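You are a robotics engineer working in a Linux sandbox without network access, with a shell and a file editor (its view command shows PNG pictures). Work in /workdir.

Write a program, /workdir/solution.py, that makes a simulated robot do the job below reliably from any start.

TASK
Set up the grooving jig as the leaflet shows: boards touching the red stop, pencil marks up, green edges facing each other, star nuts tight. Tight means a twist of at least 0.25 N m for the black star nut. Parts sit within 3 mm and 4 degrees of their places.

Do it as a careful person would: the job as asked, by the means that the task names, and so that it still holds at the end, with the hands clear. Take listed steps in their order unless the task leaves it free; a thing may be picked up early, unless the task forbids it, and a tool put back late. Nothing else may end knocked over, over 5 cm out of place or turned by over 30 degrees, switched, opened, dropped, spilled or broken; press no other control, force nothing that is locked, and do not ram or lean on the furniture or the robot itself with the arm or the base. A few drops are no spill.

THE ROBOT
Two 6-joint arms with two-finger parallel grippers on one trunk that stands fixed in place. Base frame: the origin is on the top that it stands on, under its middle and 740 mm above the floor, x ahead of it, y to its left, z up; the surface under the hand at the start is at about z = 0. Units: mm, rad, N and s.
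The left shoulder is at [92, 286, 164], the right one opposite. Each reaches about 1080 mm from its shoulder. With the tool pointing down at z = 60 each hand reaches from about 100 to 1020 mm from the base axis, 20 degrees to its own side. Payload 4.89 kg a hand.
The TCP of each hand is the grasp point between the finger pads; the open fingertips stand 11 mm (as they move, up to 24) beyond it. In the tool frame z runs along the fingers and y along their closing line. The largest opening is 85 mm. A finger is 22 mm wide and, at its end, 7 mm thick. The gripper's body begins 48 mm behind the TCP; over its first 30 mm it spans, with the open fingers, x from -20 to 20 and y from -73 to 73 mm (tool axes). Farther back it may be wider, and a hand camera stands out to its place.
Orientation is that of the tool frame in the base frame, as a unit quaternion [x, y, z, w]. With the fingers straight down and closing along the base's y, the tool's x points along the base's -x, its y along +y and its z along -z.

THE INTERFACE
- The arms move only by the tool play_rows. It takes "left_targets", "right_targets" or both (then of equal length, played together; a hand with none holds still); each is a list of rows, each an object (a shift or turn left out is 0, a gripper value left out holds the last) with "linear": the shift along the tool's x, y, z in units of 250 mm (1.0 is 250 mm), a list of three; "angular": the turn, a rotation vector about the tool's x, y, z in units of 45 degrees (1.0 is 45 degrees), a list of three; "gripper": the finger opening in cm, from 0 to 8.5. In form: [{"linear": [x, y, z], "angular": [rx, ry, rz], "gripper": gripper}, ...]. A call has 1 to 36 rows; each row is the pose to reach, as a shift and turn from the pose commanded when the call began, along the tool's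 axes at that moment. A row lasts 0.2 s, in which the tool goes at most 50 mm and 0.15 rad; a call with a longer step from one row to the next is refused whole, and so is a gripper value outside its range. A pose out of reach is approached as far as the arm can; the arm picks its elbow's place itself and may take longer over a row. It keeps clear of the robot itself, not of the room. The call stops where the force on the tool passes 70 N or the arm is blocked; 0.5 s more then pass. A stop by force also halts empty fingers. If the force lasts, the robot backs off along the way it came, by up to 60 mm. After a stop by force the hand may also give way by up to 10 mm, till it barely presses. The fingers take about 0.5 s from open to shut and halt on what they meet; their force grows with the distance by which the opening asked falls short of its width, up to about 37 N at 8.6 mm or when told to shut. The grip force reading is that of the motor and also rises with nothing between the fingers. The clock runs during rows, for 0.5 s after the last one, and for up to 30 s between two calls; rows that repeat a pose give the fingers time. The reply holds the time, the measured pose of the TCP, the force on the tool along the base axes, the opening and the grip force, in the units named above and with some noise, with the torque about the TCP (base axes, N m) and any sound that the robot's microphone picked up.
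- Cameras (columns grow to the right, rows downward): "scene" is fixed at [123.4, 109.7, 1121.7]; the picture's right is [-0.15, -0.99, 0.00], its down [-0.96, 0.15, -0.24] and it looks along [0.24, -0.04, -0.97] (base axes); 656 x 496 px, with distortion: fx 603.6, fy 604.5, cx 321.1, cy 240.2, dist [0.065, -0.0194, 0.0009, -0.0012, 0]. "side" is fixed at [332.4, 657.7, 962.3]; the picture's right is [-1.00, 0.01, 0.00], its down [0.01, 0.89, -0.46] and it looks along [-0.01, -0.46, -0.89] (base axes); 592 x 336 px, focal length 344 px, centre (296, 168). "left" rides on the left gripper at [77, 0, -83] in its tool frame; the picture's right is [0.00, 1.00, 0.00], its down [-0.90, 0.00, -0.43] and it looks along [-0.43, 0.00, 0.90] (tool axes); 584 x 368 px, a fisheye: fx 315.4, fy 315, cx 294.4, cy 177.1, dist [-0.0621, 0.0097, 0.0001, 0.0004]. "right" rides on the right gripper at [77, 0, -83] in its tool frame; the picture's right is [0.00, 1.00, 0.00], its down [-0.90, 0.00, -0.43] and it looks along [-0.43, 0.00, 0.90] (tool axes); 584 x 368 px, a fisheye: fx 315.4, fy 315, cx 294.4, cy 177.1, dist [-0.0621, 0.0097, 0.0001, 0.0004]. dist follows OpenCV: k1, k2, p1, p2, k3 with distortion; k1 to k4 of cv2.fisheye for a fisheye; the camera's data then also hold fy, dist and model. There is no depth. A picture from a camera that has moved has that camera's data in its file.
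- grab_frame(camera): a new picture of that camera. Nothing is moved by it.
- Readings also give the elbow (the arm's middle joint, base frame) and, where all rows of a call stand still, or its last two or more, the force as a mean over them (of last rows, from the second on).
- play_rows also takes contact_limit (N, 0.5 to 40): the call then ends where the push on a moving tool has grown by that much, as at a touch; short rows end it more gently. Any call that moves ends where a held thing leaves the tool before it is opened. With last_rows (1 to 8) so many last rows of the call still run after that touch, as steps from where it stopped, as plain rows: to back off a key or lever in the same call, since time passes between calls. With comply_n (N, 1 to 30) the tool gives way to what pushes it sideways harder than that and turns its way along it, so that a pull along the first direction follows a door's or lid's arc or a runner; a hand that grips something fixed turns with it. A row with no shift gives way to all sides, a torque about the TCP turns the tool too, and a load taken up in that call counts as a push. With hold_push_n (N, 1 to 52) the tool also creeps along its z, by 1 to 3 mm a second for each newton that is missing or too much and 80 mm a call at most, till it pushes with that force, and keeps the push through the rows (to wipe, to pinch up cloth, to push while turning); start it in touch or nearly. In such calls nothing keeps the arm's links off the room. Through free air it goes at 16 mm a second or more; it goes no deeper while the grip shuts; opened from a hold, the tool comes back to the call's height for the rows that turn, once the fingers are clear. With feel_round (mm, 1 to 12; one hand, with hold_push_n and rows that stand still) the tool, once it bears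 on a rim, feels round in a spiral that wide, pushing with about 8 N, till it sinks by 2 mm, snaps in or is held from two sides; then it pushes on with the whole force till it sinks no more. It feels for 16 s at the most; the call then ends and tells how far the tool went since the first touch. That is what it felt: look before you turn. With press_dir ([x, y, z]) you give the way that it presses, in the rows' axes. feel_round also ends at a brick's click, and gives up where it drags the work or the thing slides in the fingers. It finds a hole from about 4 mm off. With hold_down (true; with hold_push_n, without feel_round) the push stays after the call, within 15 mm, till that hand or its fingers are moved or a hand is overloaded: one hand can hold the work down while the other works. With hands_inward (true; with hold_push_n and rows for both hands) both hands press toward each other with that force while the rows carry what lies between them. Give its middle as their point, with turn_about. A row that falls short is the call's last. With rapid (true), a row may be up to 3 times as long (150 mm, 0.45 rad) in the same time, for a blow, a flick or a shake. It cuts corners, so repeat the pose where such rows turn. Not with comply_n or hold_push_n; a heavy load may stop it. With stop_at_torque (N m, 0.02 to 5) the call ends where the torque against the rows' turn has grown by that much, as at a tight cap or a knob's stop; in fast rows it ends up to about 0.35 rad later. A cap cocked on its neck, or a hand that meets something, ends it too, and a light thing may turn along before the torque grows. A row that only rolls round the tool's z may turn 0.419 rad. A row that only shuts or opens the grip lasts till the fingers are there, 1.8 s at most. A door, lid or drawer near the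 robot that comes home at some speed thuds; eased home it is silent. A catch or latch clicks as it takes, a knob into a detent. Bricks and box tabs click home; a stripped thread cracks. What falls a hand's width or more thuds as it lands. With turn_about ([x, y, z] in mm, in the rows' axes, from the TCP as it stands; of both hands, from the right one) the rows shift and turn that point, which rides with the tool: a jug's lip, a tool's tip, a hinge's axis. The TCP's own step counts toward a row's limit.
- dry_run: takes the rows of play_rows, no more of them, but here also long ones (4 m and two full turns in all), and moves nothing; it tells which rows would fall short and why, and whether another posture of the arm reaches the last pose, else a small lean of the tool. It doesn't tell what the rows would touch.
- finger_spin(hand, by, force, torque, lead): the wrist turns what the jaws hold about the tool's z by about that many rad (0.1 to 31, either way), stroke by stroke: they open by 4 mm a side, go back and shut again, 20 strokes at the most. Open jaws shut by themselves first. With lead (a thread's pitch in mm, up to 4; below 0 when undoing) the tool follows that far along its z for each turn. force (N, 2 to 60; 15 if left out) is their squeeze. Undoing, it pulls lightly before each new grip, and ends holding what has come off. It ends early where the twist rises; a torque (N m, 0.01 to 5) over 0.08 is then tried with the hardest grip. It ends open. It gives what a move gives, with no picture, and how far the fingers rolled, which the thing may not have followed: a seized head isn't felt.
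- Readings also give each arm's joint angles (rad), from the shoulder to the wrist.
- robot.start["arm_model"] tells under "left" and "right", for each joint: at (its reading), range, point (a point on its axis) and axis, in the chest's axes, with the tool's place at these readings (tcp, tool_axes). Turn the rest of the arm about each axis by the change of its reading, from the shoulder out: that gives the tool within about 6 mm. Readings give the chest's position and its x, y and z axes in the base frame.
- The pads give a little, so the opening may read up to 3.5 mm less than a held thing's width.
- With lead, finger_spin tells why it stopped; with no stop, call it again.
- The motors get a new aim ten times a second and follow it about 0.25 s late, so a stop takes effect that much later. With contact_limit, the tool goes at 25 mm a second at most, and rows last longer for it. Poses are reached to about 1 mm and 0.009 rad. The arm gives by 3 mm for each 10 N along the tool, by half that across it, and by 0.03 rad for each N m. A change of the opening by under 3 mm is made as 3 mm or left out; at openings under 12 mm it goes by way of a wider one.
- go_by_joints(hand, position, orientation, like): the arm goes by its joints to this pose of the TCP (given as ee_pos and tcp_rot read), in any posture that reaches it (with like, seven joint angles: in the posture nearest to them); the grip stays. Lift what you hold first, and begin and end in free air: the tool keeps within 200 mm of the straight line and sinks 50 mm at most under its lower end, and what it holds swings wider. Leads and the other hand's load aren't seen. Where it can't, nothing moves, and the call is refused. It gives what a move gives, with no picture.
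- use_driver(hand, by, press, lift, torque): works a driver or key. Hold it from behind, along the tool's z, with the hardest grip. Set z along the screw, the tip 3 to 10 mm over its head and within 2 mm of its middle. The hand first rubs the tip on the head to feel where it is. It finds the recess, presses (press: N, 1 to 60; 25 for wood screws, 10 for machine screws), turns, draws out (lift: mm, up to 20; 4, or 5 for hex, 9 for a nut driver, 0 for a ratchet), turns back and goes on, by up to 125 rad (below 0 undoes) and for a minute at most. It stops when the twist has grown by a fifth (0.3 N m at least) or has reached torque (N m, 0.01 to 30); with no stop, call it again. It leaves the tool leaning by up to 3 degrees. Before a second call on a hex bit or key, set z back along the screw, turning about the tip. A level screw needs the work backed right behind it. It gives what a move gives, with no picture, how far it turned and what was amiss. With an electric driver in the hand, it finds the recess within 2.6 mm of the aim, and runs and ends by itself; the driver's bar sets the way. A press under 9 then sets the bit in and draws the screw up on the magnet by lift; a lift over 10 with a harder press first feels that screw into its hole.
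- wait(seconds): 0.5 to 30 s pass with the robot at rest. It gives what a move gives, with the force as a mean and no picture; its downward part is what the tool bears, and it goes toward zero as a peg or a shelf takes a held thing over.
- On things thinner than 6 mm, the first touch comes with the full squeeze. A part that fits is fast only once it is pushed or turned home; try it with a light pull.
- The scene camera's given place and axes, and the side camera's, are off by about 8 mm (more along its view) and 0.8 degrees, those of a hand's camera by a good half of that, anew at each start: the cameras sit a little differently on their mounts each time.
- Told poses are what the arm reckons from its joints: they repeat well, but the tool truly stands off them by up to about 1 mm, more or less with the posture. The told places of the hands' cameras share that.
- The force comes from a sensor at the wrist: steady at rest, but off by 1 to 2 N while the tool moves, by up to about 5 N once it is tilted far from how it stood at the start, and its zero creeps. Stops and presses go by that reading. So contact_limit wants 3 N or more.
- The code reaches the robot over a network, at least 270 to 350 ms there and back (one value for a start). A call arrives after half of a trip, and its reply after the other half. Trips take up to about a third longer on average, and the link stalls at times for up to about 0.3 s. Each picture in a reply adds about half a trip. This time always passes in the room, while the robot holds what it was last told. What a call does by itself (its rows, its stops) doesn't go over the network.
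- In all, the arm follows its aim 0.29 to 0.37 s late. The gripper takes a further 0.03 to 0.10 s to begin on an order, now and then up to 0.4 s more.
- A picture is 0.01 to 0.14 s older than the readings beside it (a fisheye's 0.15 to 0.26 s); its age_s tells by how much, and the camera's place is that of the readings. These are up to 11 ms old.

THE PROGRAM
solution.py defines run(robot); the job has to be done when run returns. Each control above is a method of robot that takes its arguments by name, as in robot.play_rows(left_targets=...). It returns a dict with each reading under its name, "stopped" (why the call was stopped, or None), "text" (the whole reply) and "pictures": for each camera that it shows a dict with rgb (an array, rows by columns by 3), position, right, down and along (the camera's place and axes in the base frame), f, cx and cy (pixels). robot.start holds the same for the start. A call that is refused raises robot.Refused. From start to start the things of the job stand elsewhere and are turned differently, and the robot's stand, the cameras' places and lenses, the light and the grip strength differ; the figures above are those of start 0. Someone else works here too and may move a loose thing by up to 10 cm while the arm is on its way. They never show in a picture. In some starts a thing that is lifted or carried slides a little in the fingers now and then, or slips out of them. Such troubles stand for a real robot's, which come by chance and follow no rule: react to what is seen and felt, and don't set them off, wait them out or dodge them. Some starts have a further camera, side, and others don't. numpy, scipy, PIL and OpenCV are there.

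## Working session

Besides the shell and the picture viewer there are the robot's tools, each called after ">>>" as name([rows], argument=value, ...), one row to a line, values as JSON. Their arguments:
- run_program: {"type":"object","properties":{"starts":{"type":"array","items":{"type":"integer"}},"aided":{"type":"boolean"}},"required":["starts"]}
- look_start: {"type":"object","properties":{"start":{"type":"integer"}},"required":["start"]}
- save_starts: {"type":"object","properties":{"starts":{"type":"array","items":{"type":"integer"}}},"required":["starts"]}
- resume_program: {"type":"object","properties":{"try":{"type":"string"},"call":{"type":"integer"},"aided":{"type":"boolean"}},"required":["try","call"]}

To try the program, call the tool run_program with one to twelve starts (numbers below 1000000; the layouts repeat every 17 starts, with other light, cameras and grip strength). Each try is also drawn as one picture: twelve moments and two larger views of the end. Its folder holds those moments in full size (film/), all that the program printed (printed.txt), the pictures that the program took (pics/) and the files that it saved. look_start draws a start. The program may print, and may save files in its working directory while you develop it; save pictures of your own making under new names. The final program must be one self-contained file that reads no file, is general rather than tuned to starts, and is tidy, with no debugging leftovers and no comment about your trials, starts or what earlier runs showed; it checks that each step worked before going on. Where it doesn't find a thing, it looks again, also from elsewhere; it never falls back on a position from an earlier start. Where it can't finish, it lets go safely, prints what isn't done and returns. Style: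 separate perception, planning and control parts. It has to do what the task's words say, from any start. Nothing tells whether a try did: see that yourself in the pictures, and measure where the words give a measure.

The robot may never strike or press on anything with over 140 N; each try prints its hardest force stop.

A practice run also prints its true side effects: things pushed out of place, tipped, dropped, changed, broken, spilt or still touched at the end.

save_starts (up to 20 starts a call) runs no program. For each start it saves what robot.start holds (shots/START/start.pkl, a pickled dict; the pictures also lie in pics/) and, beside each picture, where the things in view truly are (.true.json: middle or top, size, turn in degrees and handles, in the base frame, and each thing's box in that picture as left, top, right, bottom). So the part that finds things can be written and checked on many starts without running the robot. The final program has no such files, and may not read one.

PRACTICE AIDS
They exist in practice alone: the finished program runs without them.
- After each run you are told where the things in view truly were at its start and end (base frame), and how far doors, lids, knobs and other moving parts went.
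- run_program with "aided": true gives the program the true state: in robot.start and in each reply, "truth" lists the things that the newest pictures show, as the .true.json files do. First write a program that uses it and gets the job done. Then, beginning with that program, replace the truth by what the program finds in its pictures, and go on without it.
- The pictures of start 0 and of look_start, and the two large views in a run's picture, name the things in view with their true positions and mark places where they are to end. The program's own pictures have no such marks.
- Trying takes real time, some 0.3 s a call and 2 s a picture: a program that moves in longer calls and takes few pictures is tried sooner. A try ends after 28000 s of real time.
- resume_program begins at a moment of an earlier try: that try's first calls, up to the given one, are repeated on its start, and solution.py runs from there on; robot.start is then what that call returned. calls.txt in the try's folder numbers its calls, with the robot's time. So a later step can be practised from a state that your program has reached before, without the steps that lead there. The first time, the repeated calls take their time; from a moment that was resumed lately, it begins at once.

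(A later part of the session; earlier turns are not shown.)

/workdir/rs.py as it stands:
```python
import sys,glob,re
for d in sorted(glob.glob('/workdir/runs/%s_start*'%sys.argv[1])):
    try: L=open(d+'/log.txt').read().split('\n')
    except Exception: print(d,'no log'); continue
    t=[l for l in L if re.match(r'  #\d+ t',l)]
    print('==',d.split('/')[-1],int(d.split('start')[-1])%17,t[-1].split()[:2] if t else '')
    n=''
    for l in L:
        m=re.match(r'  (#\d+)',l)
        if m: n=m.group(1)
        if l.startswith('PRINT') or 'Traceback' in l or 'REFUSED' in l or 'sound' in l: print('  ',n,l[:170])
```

>>> run_program(starts=[84,85,86,93,94,100,91], aided=true)

```text
start 84: the program ran to its end; ended at 2352 s after 766 calls; force stops 0; side effects: none; picture: runs/019_start84/film.png
truly, at the start (base frame, mm): penciled maple board middle [288.0, 234.0, 8.0], turned -4.0 degrees; walnut fence strip middle [327.0, 415.0, 8.0], turned -167.0 degrees; green-edged guide rail middle [262.0, -318.0, 6.0], turned 84.0 degrees; penciled maple board middle [394.0, 323.0, 8.0], turned -1.0 degrees; walnut fence strip middle [268.0, -244.0, 8.0], turned -2.0 degrees; green-edged guide rail middle [502.0, -486.0, 6.0], turned 30.0 degrees; wide washer middle [498.0, 36.0, 18.0], turned -91.0 degrees; wide washer middle [497.0, -8.0, 18.0], turned -91.0 degrees; wide washer middle [496.0, -52.0, 18.0], turned -91.0 degrees; wide washer middle [495.0, -96.0, 18.0], turned -91.0 degrees; black star nut middle [455.0, 123.0, 13.0], turned -60.0 degrees; black star nut middle [502.0, 226.0, 13.0], turned -137.0 degrees; black star nut middle [178.0, -352.0, 13.0], turned 32.0 degrees; black star nut middle [516.0, -205.0, 22.0], turned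 -66.0 degrees; grooving jig leaflet middle [665.0, -46.0, 133.0], turned -92.0 degrees; hardware board middle [496.0, -30.0, 9.0], turned -91.0 degrees
truly, at the end (base frame, mm): penciled maple board middle [304.0, -20.0, 26.0], turned -90.0 degrees; walnut fence strip middle [401.0, -20.0, 26.0], turned -90.0 degrees; green-edged guide rail middle [330.0, -83.0, 40.0], turned -90.0 degrees; penciled maple board middle [356.0, -20.0, 26.0], turned -90.0 degrees; walnut fence strip middle [259.0, -20.0, 26.0], turned -90.0 degrees; green-edged guide rail middle [331.0, 43.0, 40.0], turned 90.0 degrees; wide washer middle [401.0, -83.0, 47.0], turned 10.0 degrees; wide washer middle [401.0, 42.0, 47.0], turned -10.0 degrees; black star nut middle [259.0, -83.0, 60.0], turned -144.0 degrees; black star nut middle [401.0, 42.0, 60.0], turned 81.0 degrees; black star nut middle [401.0, -83.0, 60.0], turned 173.0 degrees; black star nut middle [259.0, 42.0, 60.0], turned 42.0 degrees; pointed walnut brace middle [283.0, 827.0, 15.0], turned 0.0 degrees; pointed walnut brace middle [387.0, 827.0, 15.0], turned 0.0 degrees; pointed walnut brace middle [283.0, 860.0, 15.0], turned 0.0 degrees; pointed walnut brace middle [387.0, 860.0, 15.0], turned 0.0 degrees

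start 85: the program ran to its end; ended at 1813 s after 574 calls; force stops 0; side effects: none; picture: runs/019_start85/film.png
truly, at the start (base frame, mm): penciled maple board middle [349.0, 324.0, 8.0], turned 0.0 degrees; walnut fence strip middle [348.0, 533.0, 8.0], turned -5.0 degrees; green-edged guide rail middle [292.0, -215.0, 6.0], turned 85.0 degrees; penciled maple board middle [363.0, 416.0, 8.0], turned -2.0 degrees; walnut fence strip middle [297.0, -145.0, 8.0], turned 2.0 degrees; green-edged guide rail middle [268.0, -301.0, 6.0], turned -84.0 degrees; wide washer middle [495.0, 146.0, 18.0], turned -90.0 degrees; wide washer middle [495.0, 102.0, 18.0], turned -90.0 degrees; wide washer middle [495.0, 58.0, 18.0], turned -90.0 degrees; wide washer middle [495.0, 14.0, 18.0], turned -90.0 degrees; black star nut middle [495.0, 258.0, 22.0], turned -90.0 degrees; black star nut middle [544.0, 157.0, 13.0], turned -175.0 degrees; black star nut middle [226.0, -359.0, 13.0], turned 172.0 degrees; black star nut middle [462.0, -241.0, 13.0], turned 145.0 degrees; grooving jig leaflet middle [679.0, 80.0, 133.0], turned -90.0 degrees; hardware board middle [495.0, 80.0, 9.0], turned -90.0 degrees
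truly, at the end (base frame, mm): penciled maple board middle [304.0, 80.0, 26.0], turned -90.0 degrees; walnut fence strip middle [402.0, 80.0, 26.0], turned -90.0 degrees; green-edged guide rail middle [330.0, 142.0, 40.0], turned 90.0 degrees; penciled maple board middle [356.0, 80.0, 26.0], turned -90.0 degrees; walnut fence strip middle [259.0, 80.0, 26.0], turned 90.0 degrees; green-edged guide rail middle [330.0, 17.0, 40.0], turned -90.0 degrees; wide washer middle [259.0, 143.0, 47.0], turned -11.0 degrees; wide washer middle [401.0, 17.0, 47.0], turned -66.0 degrees; wide washer middle [401.0, 142.0, 47.0], turned -13.0 degrees; wide washer middle [259.0, 17.0, 47.0], turned -114.0 degrees; black star nut middle [259.0, 142.0, 60.0], turned -47.0 degrees; black star nut middle [401.0, 142.0, 60.0], turned -147.0 degrees; black star nut middle [401.0, 17.0, 60.0], turned -74.0 degrees; black star nut middle [259.0, 17.0, 60.0], turned 166.0 degrees; pointed walnut brace middle [283.0, 927.0, 15.0], turned 0.0 degrees; pointed walnut brace middle [387.0, 927.0, 15.0], turned 0.0 degrees

start 86: the program ran to its end; ended at 1907 s after 603 calls; force stops 0; side effects: none; picture: runs/019_start86/film.png
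truly, at the start (base frame, mm): penciled maple board middle [358.0, 136.0, 8.0], turned -5.0 degrees; walnut fence strip middle [269.0, 339.0, 8.0], turned -3.0 degrees; green-edged guide rail middle [391.0, -412.0, 6.0], turned -85.0 degrees; penciled maple board middle [371.0, 223.0, 8.0], turned 0.0 degrees; walnut fence strip middle [284.0, -341.0, 8.0], turned 0.0 degrees; green-edged guide rail middle [186.0, -538.0, 6.0], turned 101.0 degrees; wide washer middle [504.0, -59.0, 18.0], turned -86.0 degrees; wide washer middle [507.0, -103.0, 18.0], turned -86.0 degrees; wide washer middle [510.0, -147.0, 18.0], turned -86.0 degrees; wide washer middle [513.0, -191.0, 18.0], turned -86.0 degrees; black star nut middle [554.0, 44.0, 19.0], turned 87.0 degrees; black star nut middle [456.0, -99.0, 15.0], turned 34.0 degrees; black star nut middle [525.0, -406.0, 13.0], turned -177.0 degrees; black star nut middle [239.0, -408.0, 13.0], turned 90.0 degrees; grooving jig leaflet middle [672.0, -117.0, 133.0], turned -91.0 degrees; hardware board middle [508.0, -125.0, 9.0], turned -86.0 degrees
truly, at the end (base frame, mm): penciled maple board middle [304.0, -120.0, 26.0], turned -90.0 degrees; walnut fence strip middle [402.0, -120.0, 26.0], turned -90.0 degrees; green-edged guide rail middle [331.0, -57.0, 40.0], turned 90.0 degrees; penciled maple board middle [356.0, -120.0, 26.0], turned -90.0 degrees; walnut fence strip middle [259.0, -120.0, 26.0], turned -90.0 degrees; green-edged guide rail middle [330.0, -183.0, 40.0], turned -90.0 degrees; wide washer middle [258.0, -58.0, 47.0], turned -67.0 degrees; wide washer middle [402.0, -58.0, 47.0], turned -164.0 degrees; wide washer middle [258.0, -183.0, 47.0], turned -79.0 degrees; wide washer middle [401.0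, -182.0, 47.0], turned -157.0 degrees; black star nut middle [401.0, -183.0, 60.0], turned 169.0 degrees; black star nut middle [401.0, -58.0, 60.0], turned 172.0 degrees; black star nut middle [259.0, -58.0, 60.0], turned -6.0 degrees; black star nut middle [259.0, -183.0, 60.0], turned 141.0 degrees

start 93: the program ran to its end; ended at 1916 s after 618 calls; force stops 0; side effects: none; picture: runs/019_start93/film.png
truly, at the start (base frame, mm): penciled maple board middle [272.0, 179.0, 8.0], turned 4.0 degrees; walnut fence strip middle [374.0, 404.0, 8.0], turned -26.0 degrees; green-edged guide rail middle [266.0, -370.0, 6.0], turned 88.0 degrees; penciled maple board middle [311.0, 261.0, 8.0], turned 1.0 degrees; walnut fence strip middle [134.0, -286.0, 8.0], turned 170.0 degrees; green-edged guide rail middle [281.0, -439.0, 6.0], turned 85.0 degrees; wide washer middle [434.0, -17.0, 18.0], turned -90.0 degrees; wide washer middle [434.0, -61.0, 18.0], turned -90.0 degrees; wide washer middle [435.0, -105.0, 18.0], turned -90.0 degrees; wide washer middle [435.0, -149.0, 18.0], turned -90.0 degrees; black star nut middle [404.0, 94.0, 21.0], turned 30.0 degrees; black star nut middle [369.0, -280.0, 15.0], turned -15.0 degrees; black star nut middle [474.0, -223.0, 15.0], turned 126.0 degrees; black star nut middle [427.0, -361.0, 13.0], turned -41.0 degrees; grooving jig leaflet middle [627.0, -136.0, 133.0], turned -89.0 degrees; hardware board middle [434.0, -83.0, 9.0], turned -90.0 degrees
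truly, at the end (base frame, mm): penciled maple board middle [253.0, -70.0, 26.0], turned -90.0 degrees; walnut fence strip middle [209.0, -70.0, 26.0], turned -90.0 degrees; green-edged guide rail middle [279.0, -7.0, 40.0], turned 90.0 degrees; penciled maple board middle [306.0, -70.0, 26.0], turned -90.0 degrees; walnut fence strip middle [352.0, -70.0, 26.0], turned -90.0 degrees; green-edged guide rail middle [280.0, -132.0, 40.0], turned -90.0 degrees; wide washer middle [209.0, -7.0, 47.0], turned -72.0 degrees; wide washer middle [351.0, -132.0, 47.0], turned -79.0 degrees; wide washer middle [351.0, -8.0, 47.0], turned -158.0 degrees; wide washer middle [209.0, -133.0, 47.0], turned -173.0 degrees; black star nut middle [209.0, -8.0, 60.0], turned 170.0 degrees; black star nut middle [351.0, -8.0, 60.0], turned -135.0 degrees; black star nut middle [351.0, -133.0, 60.0], turned 57.0 degrees; black star nut middle [209.0, -133.0, 60.0], turned -130.0 degrees; pointed walnut brace middle [337.0, 777.0, 15.0], turned 0.0 degrees; pointed walnut brace middle [233.0, 777.0, 15.0], turned 0.0 degrees

start 94: the program ran to its end; ended at 1852 s after 564 calls; force stops 0; side effects: none; picture: runs/019_start94/film.png
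truly, at the start (base frame, mm): penciled maple board middle [260.0, 242.0, 8.0], turned -1.0 degrees; walnut fence strip middle [286.0, 492.0, 8.0], turned 5.0 degrees; green-edged guide rail middle [250.0, -351.0, 6.0], turned 95.0 degrees; penciled maple board middle [309.0, 358.0, 8.0], turned -1.0 degrees; walnut fence strip middle [158.0, -237.0, 8.0], turned -10.0 degrees; green-edged guide rail middle [321.0, -438.0, 6.0], turned 82.0 degrees; wide washer middle [395.0, 46.0, 18.0], turned -90.0 degrees; wide washer middle [395.0, 2.0, 18.0], turned -90.0 degrees; wide washer middle [395.0, -42.0, 18.0], turned -90.0 degrees; wide washer middle [395.0, -86.0, 18.0], turned -90.0 degrees; black star nut middle [358.0, 172.0, 13.0], turned 13.0 degrees; black star nut middle [395.0, 94.0, 22.0], turned -90.0 degrees; black star nut middle [400.0, -308.0, 13.0], turned -10.0 degrees; black star nut middle [432.0, -140.0, 15.0], turned 57.0 degrees; grooving jig leaflet middle [570.0, -33.0, 133.0], turned -92.0 degrees; hardware board middle [395.0, -20.0, 9.0], turned -90.0 degrees
truly, at the end (base frame, mm): penciled maple board middle [204.0, -20.0, 26.0], turned -90.0 degrees; walnut fence strip middle [159.0, -20.0, 26.0], turned 91.0 degrees; green-edged guide rail middle [231.0, -82.0, 40.0], turned -90.0 degrees; penciled maple board middle [256.0, -20.0, 26.0], turned -90.0 degrees; walnut fence strip middle [301.0, -20.0, 26.0], turned -90.0 degrees; green-edged guide rail middle [230.0, 43.0, 40.0], turned 90.0 degrees; wide washer middle [158.0, 42.0, 47.0], turned -120.0 degrees; wide washer middle [301.0, 42.0, 47.0], turned -99.0 degrees; wide washer middle [301.0, -82.0, 47.0], turned -113.0 degrees; wide washer middle [159.0, -83.0, 47.0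], turned -158.0 degrees; black star nut middle [301.0, 43.0, 60.0], turned -160.0 degrees; black star nut middle [159.0, 43.0, 60.0], turned 176.0 degrees; black star nut middle [159.0, -82.0, 60.0], turned -164.0 degrees; black star nut middle [301.0, -83.0, 60.0], turned -7.0 degrees; pointed walnut brace middle [287.0, 827.0, 15.0], turned 0.0 degrees; pointed walnut brace middle [287.0, 860.0, 15.0], turned 0.0 degrees

start 100: the program ran to its end; ended at 316 s after 142 calls; force stops 0; side effects: none; picture: runs/019_start100/film.png
truly, at the start (base frame, mm): penciled maple board middle [316.0, 192.0, 8.0], turned -3.0 degrees; walnut fence strip middle [259.0, 428.0, 8.0], turned -69.0 degrees; green-edged guide rail middle [243.0, -396.0, 6.0], turned 80.0 degrees; penciled maple board middle [325.0, 269.0, 8.0], turned 0.0 degrees; walnut fence strip middle [167.0, -305.0, 8.0], turned -5.0 degrees; green-edged guide rail middle [220.0, -498.0, 6.0], turned 75.0 degrees; wide washer middle [445.0, -4.0, 18.0], turned -90.0 degrees; wide washer middle [445.0, -48.0, 18.0], turned -90.0 degrees; wide washer middle [445.0, -92.0, 18.0], turned -90.0 degrees; wide washer middle [445.0, -136.0, 18.0], turned -90.0 degrees; black star nut middle [402.0, 113.0, 15.0], turned -84.0 degrees; black star nut middle [493.0, 102.0, 13.0], turned -3.0 degrees; black star nut middle [358.0, -305.0, 13.0], turned -128.0 degrees; black star nut middle [463.0, -313.0, 13.0], turned -118.0 degrees; grooving jig leaflet middle [629.0, -70.0, 133.0], turned -90.0 degrees; hardware board middle [445.0, -70.0, 9.0], turned -90.0 degrees
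truly, at the end (base frame, mm): penciled maple board middle [254.0, -70.0, 26.0], turned -90.0 degrees; walnut fence strip middle [259.0, 428.0, 8.0], turned -69.0 degrees; green-edged guide rail middle [243.0, -396.0, 6.0], turned 80.0 degrees; penciled maple board middle [306.0, -70.0, 26.0], turned -90.0 degrees; walnut fence strip middle [494.0, -435.0, 8.0], turned -1.0 degrees; green-edged guide rail middle [220.0, -498.0, 6.0], turned 75.0 degrees; wide washer middle [445.0, -4.0, 18.0], turned -90.0 degrees; wide washer middle [445.0, -48.0, 18.0], turned -90.0 degrees; wide washer middle [445.0, -92.0, 18.0], turned -90.0 degrees; wide washer middle [445.0, -136.0, 18.0], turned -90.0 degrees; black star nut middle [402.0, 113.0, 15.0], turned -84.0 degrees; black star nut middle [493.0, 102.0, 13.0], turned -3.0 degrees; black star nut middle [358.0, -305.0, 13.0], turned -128.0 degrees; black star nut middle [463.0, -313.0, 13.0], turned -118.0 degrees; pointed walnut brace middle [233.0, 777.0, 15.0], turned 0.0 degrees; pointed walnut brace middle [233.0, 810.0, 15.0], turned 0.0 degrees

start 91: the program ran to its end; ended at 1461 s after 471 calls; force stops 1, the hardest at 70 N; side effects: none; picture: runs/019_start91/film.png
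truly, at the start (base frame, mm): penciled maple board middle [375.0, 135.0, 8.0], turned 0.0 degrees; walnut fence strip middle [403.0, 376.0, 8.0], turned 16.0 degrees; green-edged guide rail middle [308.0, -416.0, 6.0], turned 89.0 degrees; penciled maple board middle [370.0, 222.0, 8.0], turned 7.0 degrees; walnut fence strip middle [322.0, -349.0, 8.0], turned 1.0 degrees; green-edged guide rail middle [243.0, -557.0, 6.0], turned -155.0 degrees; wide washer middle [495.0, -54.0, 18.0], turned -90.0 degrees; wide washer middle [495.0, -98.0, 18.0], turned -90.0 degrees; wide washer middle [495.0, -142.0, 18.0], turned -90.0 degrees; wide washer middle [495.0, -186.0, 18.0], turned -90.0 degrees; black star nut middle [495.0, 58.0, 22.0], turned -90.0 degrees; black star nut middle [460.0, -1.0, 13.0], turned -24.0 degrees; black star nut middle [548.0, -166.0, 13.0], turned -174.0 degrees; black star nut middle [448.0, -76.0, 15.0], turned 7.0 degrees; grooving jig leaflet middle [679.0, -120.0, 133.0], turned -90.0 degrees; hardware board middle [495.0, -120.0, 9.0], turned -90.0 degrees
truly, at the end (base frame, mm): penciled maple board middle [304.0, -120.0, 26.0], turned -90.0 degrees; walnut fence strip middle [401.0, -121.0, 26.0], turned 90.0 degrees; green-edged guide rail middle [331.0, -58.0, 40.0], turned 90.0 degrees; penciled maple board middle [356.0, -120.0, 26.0], turned -90.0 degrees; walnut fence strip middle [259.0, -120.0, 26.0], turned 90.0 degrees; green-edged guide rail middle [329.0, -182.0, 40.0], turned -90.0 degrees; wide washer middle [258.0, -58.0, 47.0], turned 162.0 degrees; wide washer middle [401.0, -57.0, 47.0], turned -114.0 degrees; wide washer middle [401.0, -183.0, 47.0], turned -23.0 degrees; wide washer middle [258.0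, -183.0, 47.0], turned -163.0 degrees; black star nut middle [401.0, -183.0, 60.0], turned 146.0 degrees; black star nut middle [401.0, -58.0, 60.0], turned 109.0 degrees; black star nut middle [259.0, -183.0, 60.0], turned 20.0 degrees; black star nut middle [259.0, -58.0, 60.0], turned 119.0 degrees; short lattice bar middle [335.0, 805.0, 15.0], turned 0.0 degrees; short lattice bar middle [335.0, 835.0, 15.0], turned 0.0 degrees
```

```bash
cd /workdir && python3 rs.py 019
```

```text
== 019_start100 15 ['#142', 't316.0']
   #125 PRINT fence strip 1: stopped in row 11 (right hand): the arm was blocked (hand on something outside); the commanded pose is now the measured one
   #127 PRINT fence strip 1: stopped in row 3 (right hand): the arm was blocked (hand on something outside); the commanded pose is now the measured one
   #129 PRINT fence strip 1: stopped in row 3 (right hand): the arm was blocked (hand on something outside); the commanded pose is now the measured one
   #131 PRINT fence strip 1: stopped in row 3 (right hand): the arm was blocked (hand on something outside); the commanded pose is now the measured one
   #133 PRINT fence strip 1: stopped in row 2 (right hand): the arm was blocked (hand on something outside); the commanded pose is now the measured one
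   #134 PRINT fence strip 1: stopped in row 2 (right hand): the arm was blocked (hand on something outside); the commanded pose is now the measured one
   #135 PRINT fence strip 1: stopped in row 2 (right hand): the arm was blocked (hand on something outside); the commanded pose is now the measured one
   #136 PRINT fence strip 1: stopped in row 2 (right hand): the arm was blocked (hand on something outside); the commanded pose is now the measured one
   #137 PRINT fence strip 1: stopped in row 2 (right hand): the arm was blocked (hand on something outside); the commanded pose is now the measured one
   #142 PRINT Not done: fence strip 1, fence strip 2, guide rail 1, guide rail 2, washer 1, washer 2, washer 3, washer 4, star nut 1, star nut 2, star nut 3, star nut 4, the last
   #142 PRINT cpu 24 s, 295 MB
== 019_start84 16 ['#766', 't2351.5']
   #50 PRINT board 1: stopped in row 7 (right hand): the held thing left the tool; the commanded pose is now the measured one
   #347 PRINT washer 1: the fingers did not get hold of the washer
   #456 PRINT washer 4: the washer is not where it was
   #516 PRINT star nut 1: the star nut sits askew in the fingers
   #610 PRINT star nut 3: the star nut is not where it was
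   #666 PRINT star nut 4: the star nut is not where it was
   #693 PRINT star nut 4: the star nut is not where it was
   #766 PRINT The jig is set up.
   #766 PRINT cpu 171 s, 294 MB
== 019_start85 0 ['#574', 't1812.9']
   #218 PRINT guide rail 2: the guide rail is not where it was
   #351 PRINT washer 4: the washer is not where it was
   #574 PRINT The jig is set up.
   #574 PRINT cpu 97 s, 294 MB
== 019_start86 1 ['#603', 't1907.0']
   #71 PRINT board 2: the board is not where it was
   #497 PRINT star nut 3: the star nut has slipped
   #603 PRINT The jig is set up.
   #603 PRINT cpu 101 s, 294 MB
== 019_start91 6 ['#471', 't1461.3']
   #471 PRINT The jig is set up.
   #471 PRINT cpu 51 s, 295 MB
== 019_start93 8 ['#618', 't1916.1']
   #174 PRINT fence strip 2: there is no free way for the arm
   #195 PRINT fence strip 2: there is no free way for the arm
   #255 PRINT fence strip 2: a fence strip lies beside its place
   #439 PRINT washer 4: the washer is not where it was
   #618 PRINT The jig is set up.
   #618 PRINT cpu 150 s, 294 MB
== 019_start94 9 ['#564', 't1851.4']
   #169 PRINT fence strip 2: there is no free way for the arm
   #199 PRINT fence strip 2: the fence strip has slipped
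   #564 PRINT The jig is set up.
   #564 PRINT cpu 121 s, 294 MB
```

```bash
cd /workdir && cat src/e_job.py
```

```text
# ---------------------------------------------------------------------------- going about and looking

class Scout:
    """Takes the hands about without collisions, and keeps the scene up to date from their pictures."""

    OVERVIEWS = [((330, 470), (420, 150)), ((260, 420), (340, 90), (470, 300)), ((400, 540), (280, 260), (480, 60))]
    CALIBRATION_VIEWS = [((30, 0, 230), 0, -CAMERA_LEAN), ((-30, 0, 140), 0, 0), ((0, -30, 165), 1, 0), ((0, 20, 95), 1, 0),
                         ((0, 30, 165), -1, 0), ((0, -20, 95), -1, 0)]
    HEIGHTS = {BOARD: (16, 36, 56), STRIP: (16, 36, 56), RAIL: (12, 32, 52), HARDWARE_BOARD: (9,),
               NUT: (18, 36, 54), WASHER: (19, 3, 35, 47)}    # at which a kind is looked for, the usual one first

    def __init__(self, robot):
        self.rig, self.scene = Rig(robot), Scene()
        self.hands = self.rig.hands
        self.planner = Planner(self.scene, {side: hand.arm for side, hand in self.hands.items()})
        self.overviews = itertools.cycle(self.OVERVIEWS)
        self.oriented, self.facing, self.lost_at, self.vacant = False, 0.0, None, []

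    def go(self, hand, goal, gap=None):
        """Moves the hand by a free way; fingers that are to close do so on the way, or first where room is short."""
        grip, other_arm = hand.grip, self.rig.arm_balls([OTHER_SIDE[hand.side]])
        load = grip.part.kind.solids(inverse(grip.hold)) if grip else ()
        for width in dict.fromkeys((max(hand.gap, gap or 0), hand.gap if gap is None else gap)):
            way = self.planner.space(hand.side, width, grip and grip.part, load, other_arm).route(hand.aim, goal)
            if way:
                if width < hand.gap:
                    hand.set_gap(width)
                return hand.move(*way, gap=gap)
        raise Setback("there is no free way for the arm")

    def park(self, hand):
        if length((hand.pose - PARKED[hand.side])[:3, 3]) > 10:
            self.go(hand, PARKED[hand.side], FULL_GAP)

    def travel(self, hand, goal, gap=None):
        self.park(self.hands[OTHER_SIDE[hand.side]])
        self.planner.working = hand.side
        self.go(hand, goal, gap)

    def views(self, side, poses):
        """Pictures from those of the poses that this arm can get to."""
        pictures, space = [], self.planner.space(side, FULL_GAP)
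        for pose in poses:
            if space.clearance([pose])[0] > 10:
                self.travel(self.hands[side], pose, FULL_GAP)
                pictures.append(self.hands[side].look())
        return pictures

    def look_at(self, point, height, count):
        return self.views(*self.planner.viewpoints(point, height, count, self.facing))

    def overview(self):
        """Pictures of the whole table, from other places than the last time."""
        spots, pictures = next(self.overviews), []
        for side in (self.planner.working, OTHER_SIDE[self.planner.working]):
            sign = 1 if side == "left" else -1
            own = self.views(side, [tool_pose((x, sign * y, 370), 0, -CAMERA_LEAN) for x, y in spots])
            if not self.hands[side].lens.calibrated:
                learn_table_tint(own)
            pictures += own
        return pictures

    def get_bearings(self):
        """Finds the jig and the leaflet, calibrates both cameras on the jig, and finds the loose parts."""
        for hand in self.hands.values():
            if hand.pose[2, 3] < 360:
                hand.move(shifted(hand.aim, (-60, 0, 50)))
        for hand in self.hands.values():
            self.park(hand)
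        pictures = self.overview()
        jig = find_jig(pictures)
        leaflet = None if jig is None else find_leaflet(pictures, jig)
        if leaflet is None:
            raise Setback("the jig and its leaflet are not to be seen")
        self.scene.jig, self.scene.leaflet, fits = jig, leaflet, []
        poses = [tool_pose(jig[:3, 3] * (1, 1, 0) + offset, turn * np.pi / 2, pitch) for offset, turn, pitch in self.CALIBRATION_VIEWS]
        for side in (self.planner.working, OTHER_SIDE[self.planner.working]):
            close = self.views(side, poses)
            fit, share = calibrate(close, jig) if len(close) > 2 else (jig, 0.0)
            if share < 0.5:
                raise Setback("the jig does not show clearly")
            fits.append(fit)
            pictures += close
        self.scene.jig = level(*np.mean([fit[:3, 3] for fit in fits], 0), yaw_of(sum(fits)))
        self.take_stock(pictures)
        self.oriented = True

    def note_parts(self, kind, pictures, heights, region):
        for height in heights:
            if self.scene.missing(kind) > 0:
                count = 1 if kind is HARDWARE_BOARD else 10 if kind.discs else 4
                poses = find_parts(kind, pictures, count, height, **region)
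                self.scene.add(kind, [pose for pose in poses if all(length((pose - gone)[:3, 3]) > 6 for gone in self.vacant)])

    def take_stock(self, pictures):
        """Notes the loose parts anew; one that doesn't show now is taken to be where it was, till a close look tells."""
        before = {kind: [part.pose for part in self.scene.loose(kind)] for kind in self.HEIGHTS}
        self.scene.parts = self.scene.placed
        for kind, heights in self.HEIGHTS.items():
            self.note_parts(kind, pictures, heights[:1], WORK_AREA)
            self.scene.add(kind, before[kind])
            self.note_parts(kind, pictures, heights[1:], WORK_AREA)

    def look_round(self):
        """Takes stock from other sides than before, closely where a part was lost."""
        self.facing = wrap(self.facing + 0.55, np.pi / 2)
        close = [] if self.lost_at is None else self.look_at(self.lost_at * (1, 1, 0), 210, 3)
        self.take_stock(close + self.overview())

    def search(self, kind):
        """Looks over the table bit by bit, outward from where a part was last lost."""
        trays = self.scene.loose(HARDWARE_BOARD) if kind.discs else []
        start = self.lost_at if self.lost_at is not None else trays[0].middle if trays else self.scene.jig[:3, 3]
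        spots = np.mgrid[140:561:140, -550:551:220, 0:1].reshape(3, -1).T.astype(float)
        for spot in sorted(spots, key=lambda spot: length(spot - start)):
            self.note_parts(kind, self.look_at(spot, 150, 2), self.HEIGHTS[kind], {"centre": spot[:2], "half": (200, 200)})
            if self.scene.loose(kind):
                return
        self.vacant = []
        raise Setback(f"no {kind.name} is to be found")

    def lose(self, part):
        """Forgets where the part is; returns the setback to raise."""
        self.scene.parts.remove(part)
        self.scene.vacate(part)
        self.lost_at = part.middle
        return Setback(f"the {part.kind.name} is not where it was")

    def examine(self, part):
        pictures = self.look_at(part.middle, 80 if part.kind.discs else 140, 2)
        pose = measure_lying(part.kind, pictures, part.pose) if pictures else None
        if pose is None:
            self.vacant.append(part.pose)
            raise self.lose(part)
        part.pose = pose

    def jig_in(self, picture, held=None):
        """The jig's pose as this picture shows it."""
        return fit_jig(picture, self.scene.jig, self.scene.placed + ([held] if held else []))

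    def inspect(self, slots):
        """Measures the flat parts in these slots from above; returns the picture and those parts that don't show."""
        jig, middle = self.scene.jig, self.scene.jig[:3, 3] * (1, 1, 0)
        yaw = wrap(yaw_of(jig) + np.pi / 2, np.pi)
        poses = [tool_pose(middle + 20 * heading(way) + 205 * UP, way, -CAMERA_LEAN - 0.12) for way in (yaw, yaw + np.pi)]
        options = (self.views(side, [pose]) for pose in poses for side in self.planner.sides_for(middle))
        pictures = next(filter(None, options), None) or self.look_at(middle, 200, 1)
        if not pictures:
            raise Setback("there is no view of the jig")
        seen, unseen = self.jig_in(pictures[0]) @ inverse(jig), []
        for slot in slots:
            guess = self.scene.expected(slot)
            above = [other for other in self.scene.parts if other.pose[2, 3] > guess[2, 3] + 7]
            pose = measure_placed(slot.kind, pictures[0], seen @ guess, above)
            if pose is None:
                unseen.append(slot.part)
            else:
                slot.part.pose = inverse(seen) @ pose
        return pictures[0], unseen


# ---------------------------------------------------------------------------- taking, putting and pushing

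class Worker(Scout):
    """The robot's manual skills."""

    def take(self, grip):
        hand, part, kind = self.hands[grip.side], grip.part, grip.part.kind
        self.planner.failed_grips.append(grip.tool_at(part.pose))
        self.travel(hand, shifted(grip.tool_at(part.pose), lift_for(kind) * UP), grip.opening)
        for height in (28, None):
            pose = measure_again(kind, hand.look(), part.pose)
            if pose is None:
                raise self.lose(part)
            part.pose = pose
            if height:
                hand.move(shifted(grip.tool_at(pose), height * UP))
        goal, pinch = grip.tool_at(part.pose), is_pinch(kind, grip.hold)
        touched = hand.feel(shifted(goal, -7 * pinch * UP), step=2 if pinch else 4)
        if hand.pose[2, 3] < goal[2, 3] + 2.5:
            if touched:
                hand.rise(-1.2 if pinch else 0.3 + tip_reach(kind.width) - tip_reach(grip.opening))
            hand.set_gap(kind.width - (6.5 if pinch else 10))
            hand.grip = grip
        if not hand.holds:
            hand.grip = None
            hand.set_gap(grip.opening)
            raise Setback(f"the fingers did not get hold of the {kind.name}")
        self.planner.failed_grips.pop()
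        grip.hold = inverse(part.pose) @ hand.pose
        hand.rise(lift_for(kind))
        self.measure_hold(hand)
        return hand

    @staticmethod
    def measure_hold(hand):
        """Finds how the part sits in the fingers now; returns the picture."""
        grip, picture = hand.grip, hand.look()
        pose = measure_held(grip.part.kind, picture, picture.tool @ inverse(grip.hold)) if hand.holds else None
        if pose is None:
            raise Setback(f"the {grip.part.kind.name} has slipped")
        grip.part.pose, grip.hold = pose, inverse(pose) @ picture.tool
        return picture

    def carry_over(self, hand, place, least):
        """Carries the held part to at least this high over the place; tells how high it is."""
        kind = hand.grip.part.kind
        height = max(least, lift_for(kind) - kind.underside(place))
        self.travel(hand, shifted(hand.grip.tool_at(place), height * UP))
        return height

    def let_go(self, hand, pose, gap):
        part, hand.grip = hand.grip.part, None
        hand.set_gap(gap)
        part.pose = pose
        hand.rise(lift_for(part.kind))

    def set_down(self, hand, place):
        grip = hand.grip
        height = self.carry_over(hand, place, 40)
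        with contextlib.suppress(Setback):
            self.measure_hold(hand)
        goal = grip.tool_at(place)
        if not hand.holds or not self.planner.reaches(hand.side, shifted(goal, 4 * UP), grip.part.kind.width + RELEASE, grip.part):
            raise Setback(f"the {grip.part.kind.name} has slipped")
        hand.move(shifted(goal, height * UP), shifted(goal, 30 * UP))
        hand.feel(shifted(goal, -3 * UP))
        self.let_go(hand, place, grip.opening)

    def line_up(self, hand, place, height, tolerance):
        """Holds the part `height` over a place in the jig's frame; returns the tool's pose with the part in that place."""
        grip, kind = hand.grip, hand.grip.part.kind
        ends = [(sign * (kind.hole_offset or kind.length / 4), 0, 0) for sign in (-1, 1)]
        above = self.carry_over(hand, self.scene.jig @ place, height + 18)
        for _ in range(4):
            seen = self.jig_in(self.measure_hold(hand), grip.part) @ place
            if kind.discs:
                self.hold_true(grip)
            miss = carry(grip.part.pose, ends) - carry(shifted(seen, height * UP), ends)
            if length(miss[:, :2]).max() < tolerance and abs(miss[:, 2]).max() < 1.5:
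                return shifted(hand.aim, (grip.tool_at(seen) - hand.pose)[2, 3] * UP)
            goal = grip.tool_at(seen)
            if not self.planner.reaches(hand.side, shifted(goal, 5 * UP), kind.width + RELEASE, grip.part):
                raise Setback(f"the {kind.name} can't be fitted as it is held")
            hand.move(*[shifted(goal, stop * UP) for stop in sorted({above, height}, reverse=True)])
            above = height
        return goal

    @staticmethod
    def hold_true(grip):
        """Leaves out what little a round part seems to lean. A nut has to sit on the wrist's axis to be spun."""
        part = grip.part
        tool, middle, leans = grip.tool_at(part.pose), part.middle, slant_of(grip.hold) > np.radians(4)
        if part.kind is NUT and (leans or length(carry(inverse(tool), middle)[:2]) > 1.6):
            raise Setback("the star nut sits askew in the fingers")
        if not leans:
            pose = leant(part.pose, -tool[:3, 2])
            part.pose = shifted(pose, middle - carry(pose, part.kind.middle))
            grip.hold = inverse(part.pose) @ tool

    def lay(self, hand, place):
        goal = self.line_up(hand, place, 40, 0.7)
        hand.move(shifted(goal, 20 * UP))
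        hand.feel(shifted(goal, -2 * UP))
        if hand.pose[2, 3] > goal[2, 3] + 4:
            raise Setback("something is in the way of the board")

    def slip_over_studs(self, hand, place):
        height = STUD_HEIGHT + 3 - hand.grip.part.kind.underside(place)
        for _ in range(3):
            goal = self.line_up(hand, place, height, 0.45)
            hand.feel(shifted(goal, (height - 7) * UP), step=2)
            if hand.pose[2, 3] > goal[2, 3] + height - 4.5:
                hand.feel_for_hole(8)
            hand.feel(shifted(hand.aim, (goal[2, 3] - 1 - hand.aim[2, 3]) * UP))
            if hand.holds and hand.pose[2, 3] < goal[2, 3] + 2.5:
                return
            hand.rise(goal[2, 3] + height + 10 - hand.aim[2, 3])
        raise Setback(f"the {hand.grip.part.kind.name} does not go over the studs")

    def fingers_to(self, spot, gap, may_lean=True):
        """Brings the fingertips over a spot in the jig's frame; returns the hand, and its pose with them at the spot."""
        plan = self.planner.fingertips_at(self.scene.jig @ spot, gap, may_lean)
        if plan is None:
            raise Setback("the fingers have no room")
        hand, pose = self.hands[plan[0]], plan[1]
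        self.travel(hand, shifted(pose, 62 * UP), gap)
        return hand, self.jig_in(hand.look()) @ inverse(self.scene.jig) @ pose

    def push(self, start, travel, gap, force):
        """Sets the fingertips down at `start`, in the jig's frame, and pushes along its x; tells whether the force was met."""
        hand, pose = self.fingers_to(start, gap)
        way = (self.scene.jig @ start)[:3, 0]
        hand.move(shifted(pose, 18 * UP))
        if hand.feel(pose):
            raise Setback("the fingers met something")
        resisted = hand.feel(shifted(pose, travel * way), force, 2)
        hand.move(shifted(hand.aim, -4 * way), shifted(hand.aim, 62 * UP - 4 * way))
        return resisted

    def press(self, spot):
        """Presses down on a spot in the jig's frame; tells how far above it the fingers were stopped."""
        hand, pose = self.fingers_to(shifted(spot, 24 * UP), 0)
        hand.move(pose)
        hand.feel(shifted(pose, -32 * UP), 12)
        height = (hand.pose - pose)[2, 3] + 24
        hand.rise(70)
        return height

    def drag(self, part, side, pose, shift):
        """Sets the shut fingers on top of a part and draws it along."""
        hand = self.hands[side]
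        self.travel(hand, shifted(pose, 62 * UP), 0)
        hand.move(shifted(pose, 12 * UP))
        if not hand.feel(shifted(pose, -12 * UP)):
            raise self.lose(part)
        hand.wipe(shift, 8)
        part.pose = shifted(part.pose, shift)
        hand.rise(62)

    def clear_hands(self):
        """Gets the hands up and empty again after a setback."""
        for hand in self.hands.values():
            if hand.grip and not hand.holds:
                part, hand.grip = hand.grip.part, None
                part.pose = hand.pose
                self.lose(part)
            if hand.pose[2, 3] < 130:
                hand.rise(130 - hand.pose[2, 3])
            if hand.grip:
                place = self.planner.resting_place(hand.grip)
                if place is None:
                    self.release(hand)
                else:
                    self.set_down(hand, place)

    def release(self, hand):
        """Lowers what the hand holds till it rests on something, and lets go."""
        part = hand.grip.part
        hand.feel(shifted(hand.aim, -hand.aim[2, 3] * UP))
        self.let_go(hand, hand.pose @ inverse(hand.grip.hold), hand.grip.opening)
        self.lose(part)


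# ======================================================================================
# The job
# ======================================================================================

TIGHTENING_TORQUE = 0.4
PATIENCE = 9


class Job:
    """The leaflet's steps, each checked before the next."""

    def __init__(self, robot):
        self.worker = Worker(robot)
        self.scene, self.planner = self.worker.scene, self.worker.planner
        self.step, self.faults = "finding the jig and the parts", ["the last check"]

    def do(self):
        """Works through the steps; after a setback it tidies up and goes on from the first one that isn't done."""
        setbacks = Counter()
        while setbacks[self.step] < PATIENCE:
            try:
                if setbacks:
                    self.recover()
                self.work()
                break
            except Setback as setback:
                print(f"{self.step}: {setback}")
                setbacks[self.step] += 1
        self.withdraw()
        undone = [self.scene.name_of(slot) for slot in self.scene.slots if not slot.checked] + self.faults
        print("Not done: " + ", ".join(undone) if undone else "The jig is set up.")

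    def work(self):
        fitters = {BOARD: self.lay_board, STRIP: self.fit_strip, RAIL: self.fit_rail, WASHER: self.fit_washer, NUT: self.fit_nut}
        if not self.worker.oriented:
            self.worker.get_bearings()
        for slot in self.scene.slots:
            if not slot.checked:
                self.step = self.scene.name_of(slot)
                fitters[slot.kind](slot)
                slot.checked = True
        self.step = "the last check"
        self.faults = list(self.board_faults())

    def recover(self):
        self.worker.clear_hands()
        if self.worker.oriented:
            self.worker.look_round()

    def withdraw(self):
        with contextlib.suppress(Setback):
            self.worker.clear_hands()
        for hand in self.worker.hands.values():
            with contextlib.suppress(Setback):
                if hand.grip:
                    self.worker.release(hand)
                self.worker.park(hand)

    # ------------------------------------------------------------------------ fetching

    def fetch(self, slot, pose):
        """Takes a part for the slot in a grip that suits `pose`, in the jig's frame.

        Returns the hand and that pose, turned as suits the grip; or None once the slot is found filled."""
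        places = [self.scene.jig @ pose @ level(yaw=turn) for turn in slot.turns]
        for _ in range(8):
            if slot.part:
                return None
            if not self.scene.loose(slot.kind):
                self.worker.search(slot.kind)
            part = self.planner.handiest(self.scene.loose(slot.kind), places)
            self.worker.examine(part)
            if self.scene.adopt(part):
                continue
            plan = self.planner.transfer(part, places)
            if plan:
                return self.worker.take(plan[0]), inverse(self.scene.jig) @ plan[1]
            self.ease(part, places)
        raise Setback(f"the {slot.kind.name} does not come to lie well")

    def ease(self, part, places):
        """Makes a part easier to take: lays it down afresh, or a neighbour that hems it in, or draws it into the open."""
        plan = self.planner.regrip(part, places)
        for other in self.planner.neighbours(part):
            if plan is None:
                self.worker.examine(other)
                plan = self.planner.regrip(other)
        if plan:
            return self.worker.set_down(self.worker.take(plan[0]), plan[1])
        self.planner.failed_grips.clear()
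        plan = self.planner.drag(part)
        if plan is None:
            raise Setback(f"the fingers can't get at the {part.kind.name}")
        return self.worker.drag(part, *plan)

    def fill(self, slot, release, put):
        """Fetches a part, has `put` bring it to the pose `release` in the jig's frame, and lets it go there."""
        fetched = self.fetch(slot, release)
        if fetched:
            hand, place = fetched
            put(hand, place)
            self.scene.occupy(slot, hand.grip.part)
            fall = (slot.pose - place)[2, 3] * UP
            self.worker.let_go(hand, self.scene.jig @ shifted(place, fall), slot.kind.width + RELEASE)

    def see_to(self, slots):
        """Checks from above that the flat parts in these slots lie there; those under others can't have left."""
        unseen = self.worker.inspect(slots)[1]
        for slot in slots:
            if slot.kind is BOARD and any(rail.part for rail in self.scene.slots_of(RAIL)):
                continue
            if slot.part in unseen:
                raise self.worker.lose(slot.part)
            if not self.scene.fits(slot.part, slot):
                self.scene.vacate(slot.part)
                raise Setback(f"a {slot.kind.name} lies beside its place")

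    def seat(self, slot):
        """Checks a strip or a rail; where it seems to hang on a stud, presses it down and feels whether it lies flat."""
        self.see_to([slot])
        off = inverse(self.scene.jig @ slot.pose) @ slot.part.pose
        for end in (level(x=sign * 0.55 * slot.kind.hole_offset) for sign in (-1, 1)):
            if (off @ end)[2, 3] > 2 and self.worker.press(slot.pose @ end) > 1.5:
                raise Setback("it does not lie flat")
        slot.part.pose = self.scene.jig @ slot.pose

    # ------------------------------------------------------------------------ the steps

    def lay_board(self, slot):
        """Lays a board a little off its place, where the fingers have room; if they have none, lets it go above it."""
        boards = self.scene.slots_of(BOARD)
        fenced = self.scene.slots_of(STRIP)[boards.index(slot)].part is not None
        crowded = any(other.part and abs(self.scene.misfit(other.part, other)[0][1]) < 4 for other in boards)
        offset = (-8.5, (0.7 if fenced else 6.5) * np.sign(slot.pose[1, 3]), (GRIP_DEPTH + 2) * (fenced or crowded))
        self.fill(slot, shifted(slot.pose, offset), self.worker.lay)
        self.see_to([other for other in boards if other.part])

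    def square_boards(self):
        """Pushes the boards together, clear of the strips' places, and up to the stop."""
        for slack in (0.8, 0.8, 0.8, 1.5, 1.5):
            self.see_to(self.scene.slots_of(BOARD))
            pushes = self.planner.squaring_pushes(slack)
            if not pushes:
                return
            for slot, start, travel, gap in pushes:
                self.worker.push(start, travel, gap, 8)
                self.scene.note_push(slot, start)
        raise Setback("the boards do not lie together at the stop")

    def fit_strip(self, slot):
        """A strip is let go above its place, as the boards leave no room for the inner finger."""
        if not slot.part:
            self.square_boards()
        self.fill(slot, shifted(slot.pose, (GRIP_DEPTH + 2) * UP), self.worker.slip_over_studs)
        self.seat(slot)

    def fit_rail(self, slot):
        self.fill(slot, slot.pose, self.worker.slip_over_studs)
        self.seat(slot)

    def fit_washer(self, slot):
        self.fill(slot, shifted(slot.pose, 5 * UP), self.worker.slip_over_studs)
        self.see_on_stud(slot)

    def see_on_stud(self, slot):
        """Checks that a washer or nut sits on its stud; tells how far above its place it is."""
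        part = slot.part
        pictures = self.worker.look_at(part.middle, 80, 2)
        pose = measure_on_stud(part.kind, pictures, self.scene.jig @ slot.pose) if pictures else None
        if pose is None:
            raise self.worker.lose(part)
        part.pose = pose
        if not self.scene.fits(part, slot):
            self.scene.vacate(part)
            raise Setback("it lies beside its stud")
        return (pose - self.scene.jig @ slot.pose)[2, 3]

    def fit_nut(self, slot):
        if not any(other.part for other in self.scene.slots_of(NUT)):
            self.square_boards()
        fetched = self.fetch(slot, slot.pose)
        if fetched:
            hand, place = fetched
            goal = self.worker.line_up(hand, place, 11, 0.45)
            if not hand.feel(shifted(goal, 2 * UP), step=2) or not hand.holds:
                raise Setback("the nut did not meet the stud")
            self.scene.occupy(slot, hand.grip.part)
            slot.part.pose, hand.grip = self.scene.jig @ place, None
        else:
            hand = self.fingers_round(slot)
        tight = self.screw_down(hand)
        hand.rise(50, 58)
        if self.see_on_stud(slot) > 3.5:
            self.unscrew(slot)
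            raise Setback("the nut did not run down the thread")
        if not tight:
            raise Setback("the nut is not tight")

    def fingers_round(self, slot):
        """Brings the open fingers round the nut that sits on this stud."""
        top = slot.pose[2, 3] + max(self.see_on_stud(slot), 0)
        hand, pose = self.worker.fingers_to(level(*slot.pose[:2, 3], top - 13 - tip_reach(NUT.width) + tip_reach(58)), 58, False)
        hand.move(shifted(pose, 20 * UP))
        if hand.feel(pose):
            raise Setback("the fingers met something")
        return hand

    @staticmethod
    def screw_down(hand):
        """Spins the nut till a fresh grip finds it tight."""
        turned = 0.0
        for _ in range(7):
            rolled, tight = hand.spin(31, TIGHTENING_TORQUE)
            turned += rolled
            if tight and rolled < 1 or turned > 55:
                return tight
        return False

    def unscrew(self, slot):
        hand, part = self.fingers_round(slot), slot.part
        for _ in range(3):
            if abs(hand.gap - NUT.width) > 5:
                hand.spin(-31, 2 * TIGHTENING_TORQUE)
        if abs(hand.gap - NUT.width) < 5:
            self.scene.vacate(part)
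            hand.grip = Grip(hand.side, part, next(straight_holds(NUT)), 58)

    def board_faults(self):
        """Yields what is amiss with the boards in the finished jig."""
        picture, unseen = self.worker.inspect(self.scene.slots_of(BOARD))
        for slot in self.scene.slots_of(BOARD):
            if slot.part in unseen or length(self.scene.misfit(slot.part, slot)[0][:2]) > 2.5:
                yield f"{self.scene.name_of(slot)} at the stop"
            elif not pencil_marks_show(picture, slot.part.pose):
                yield f"{self.scene.name_of(slot)} with its pencil marks up"


def run(robot):
    Job(robot).do()
```

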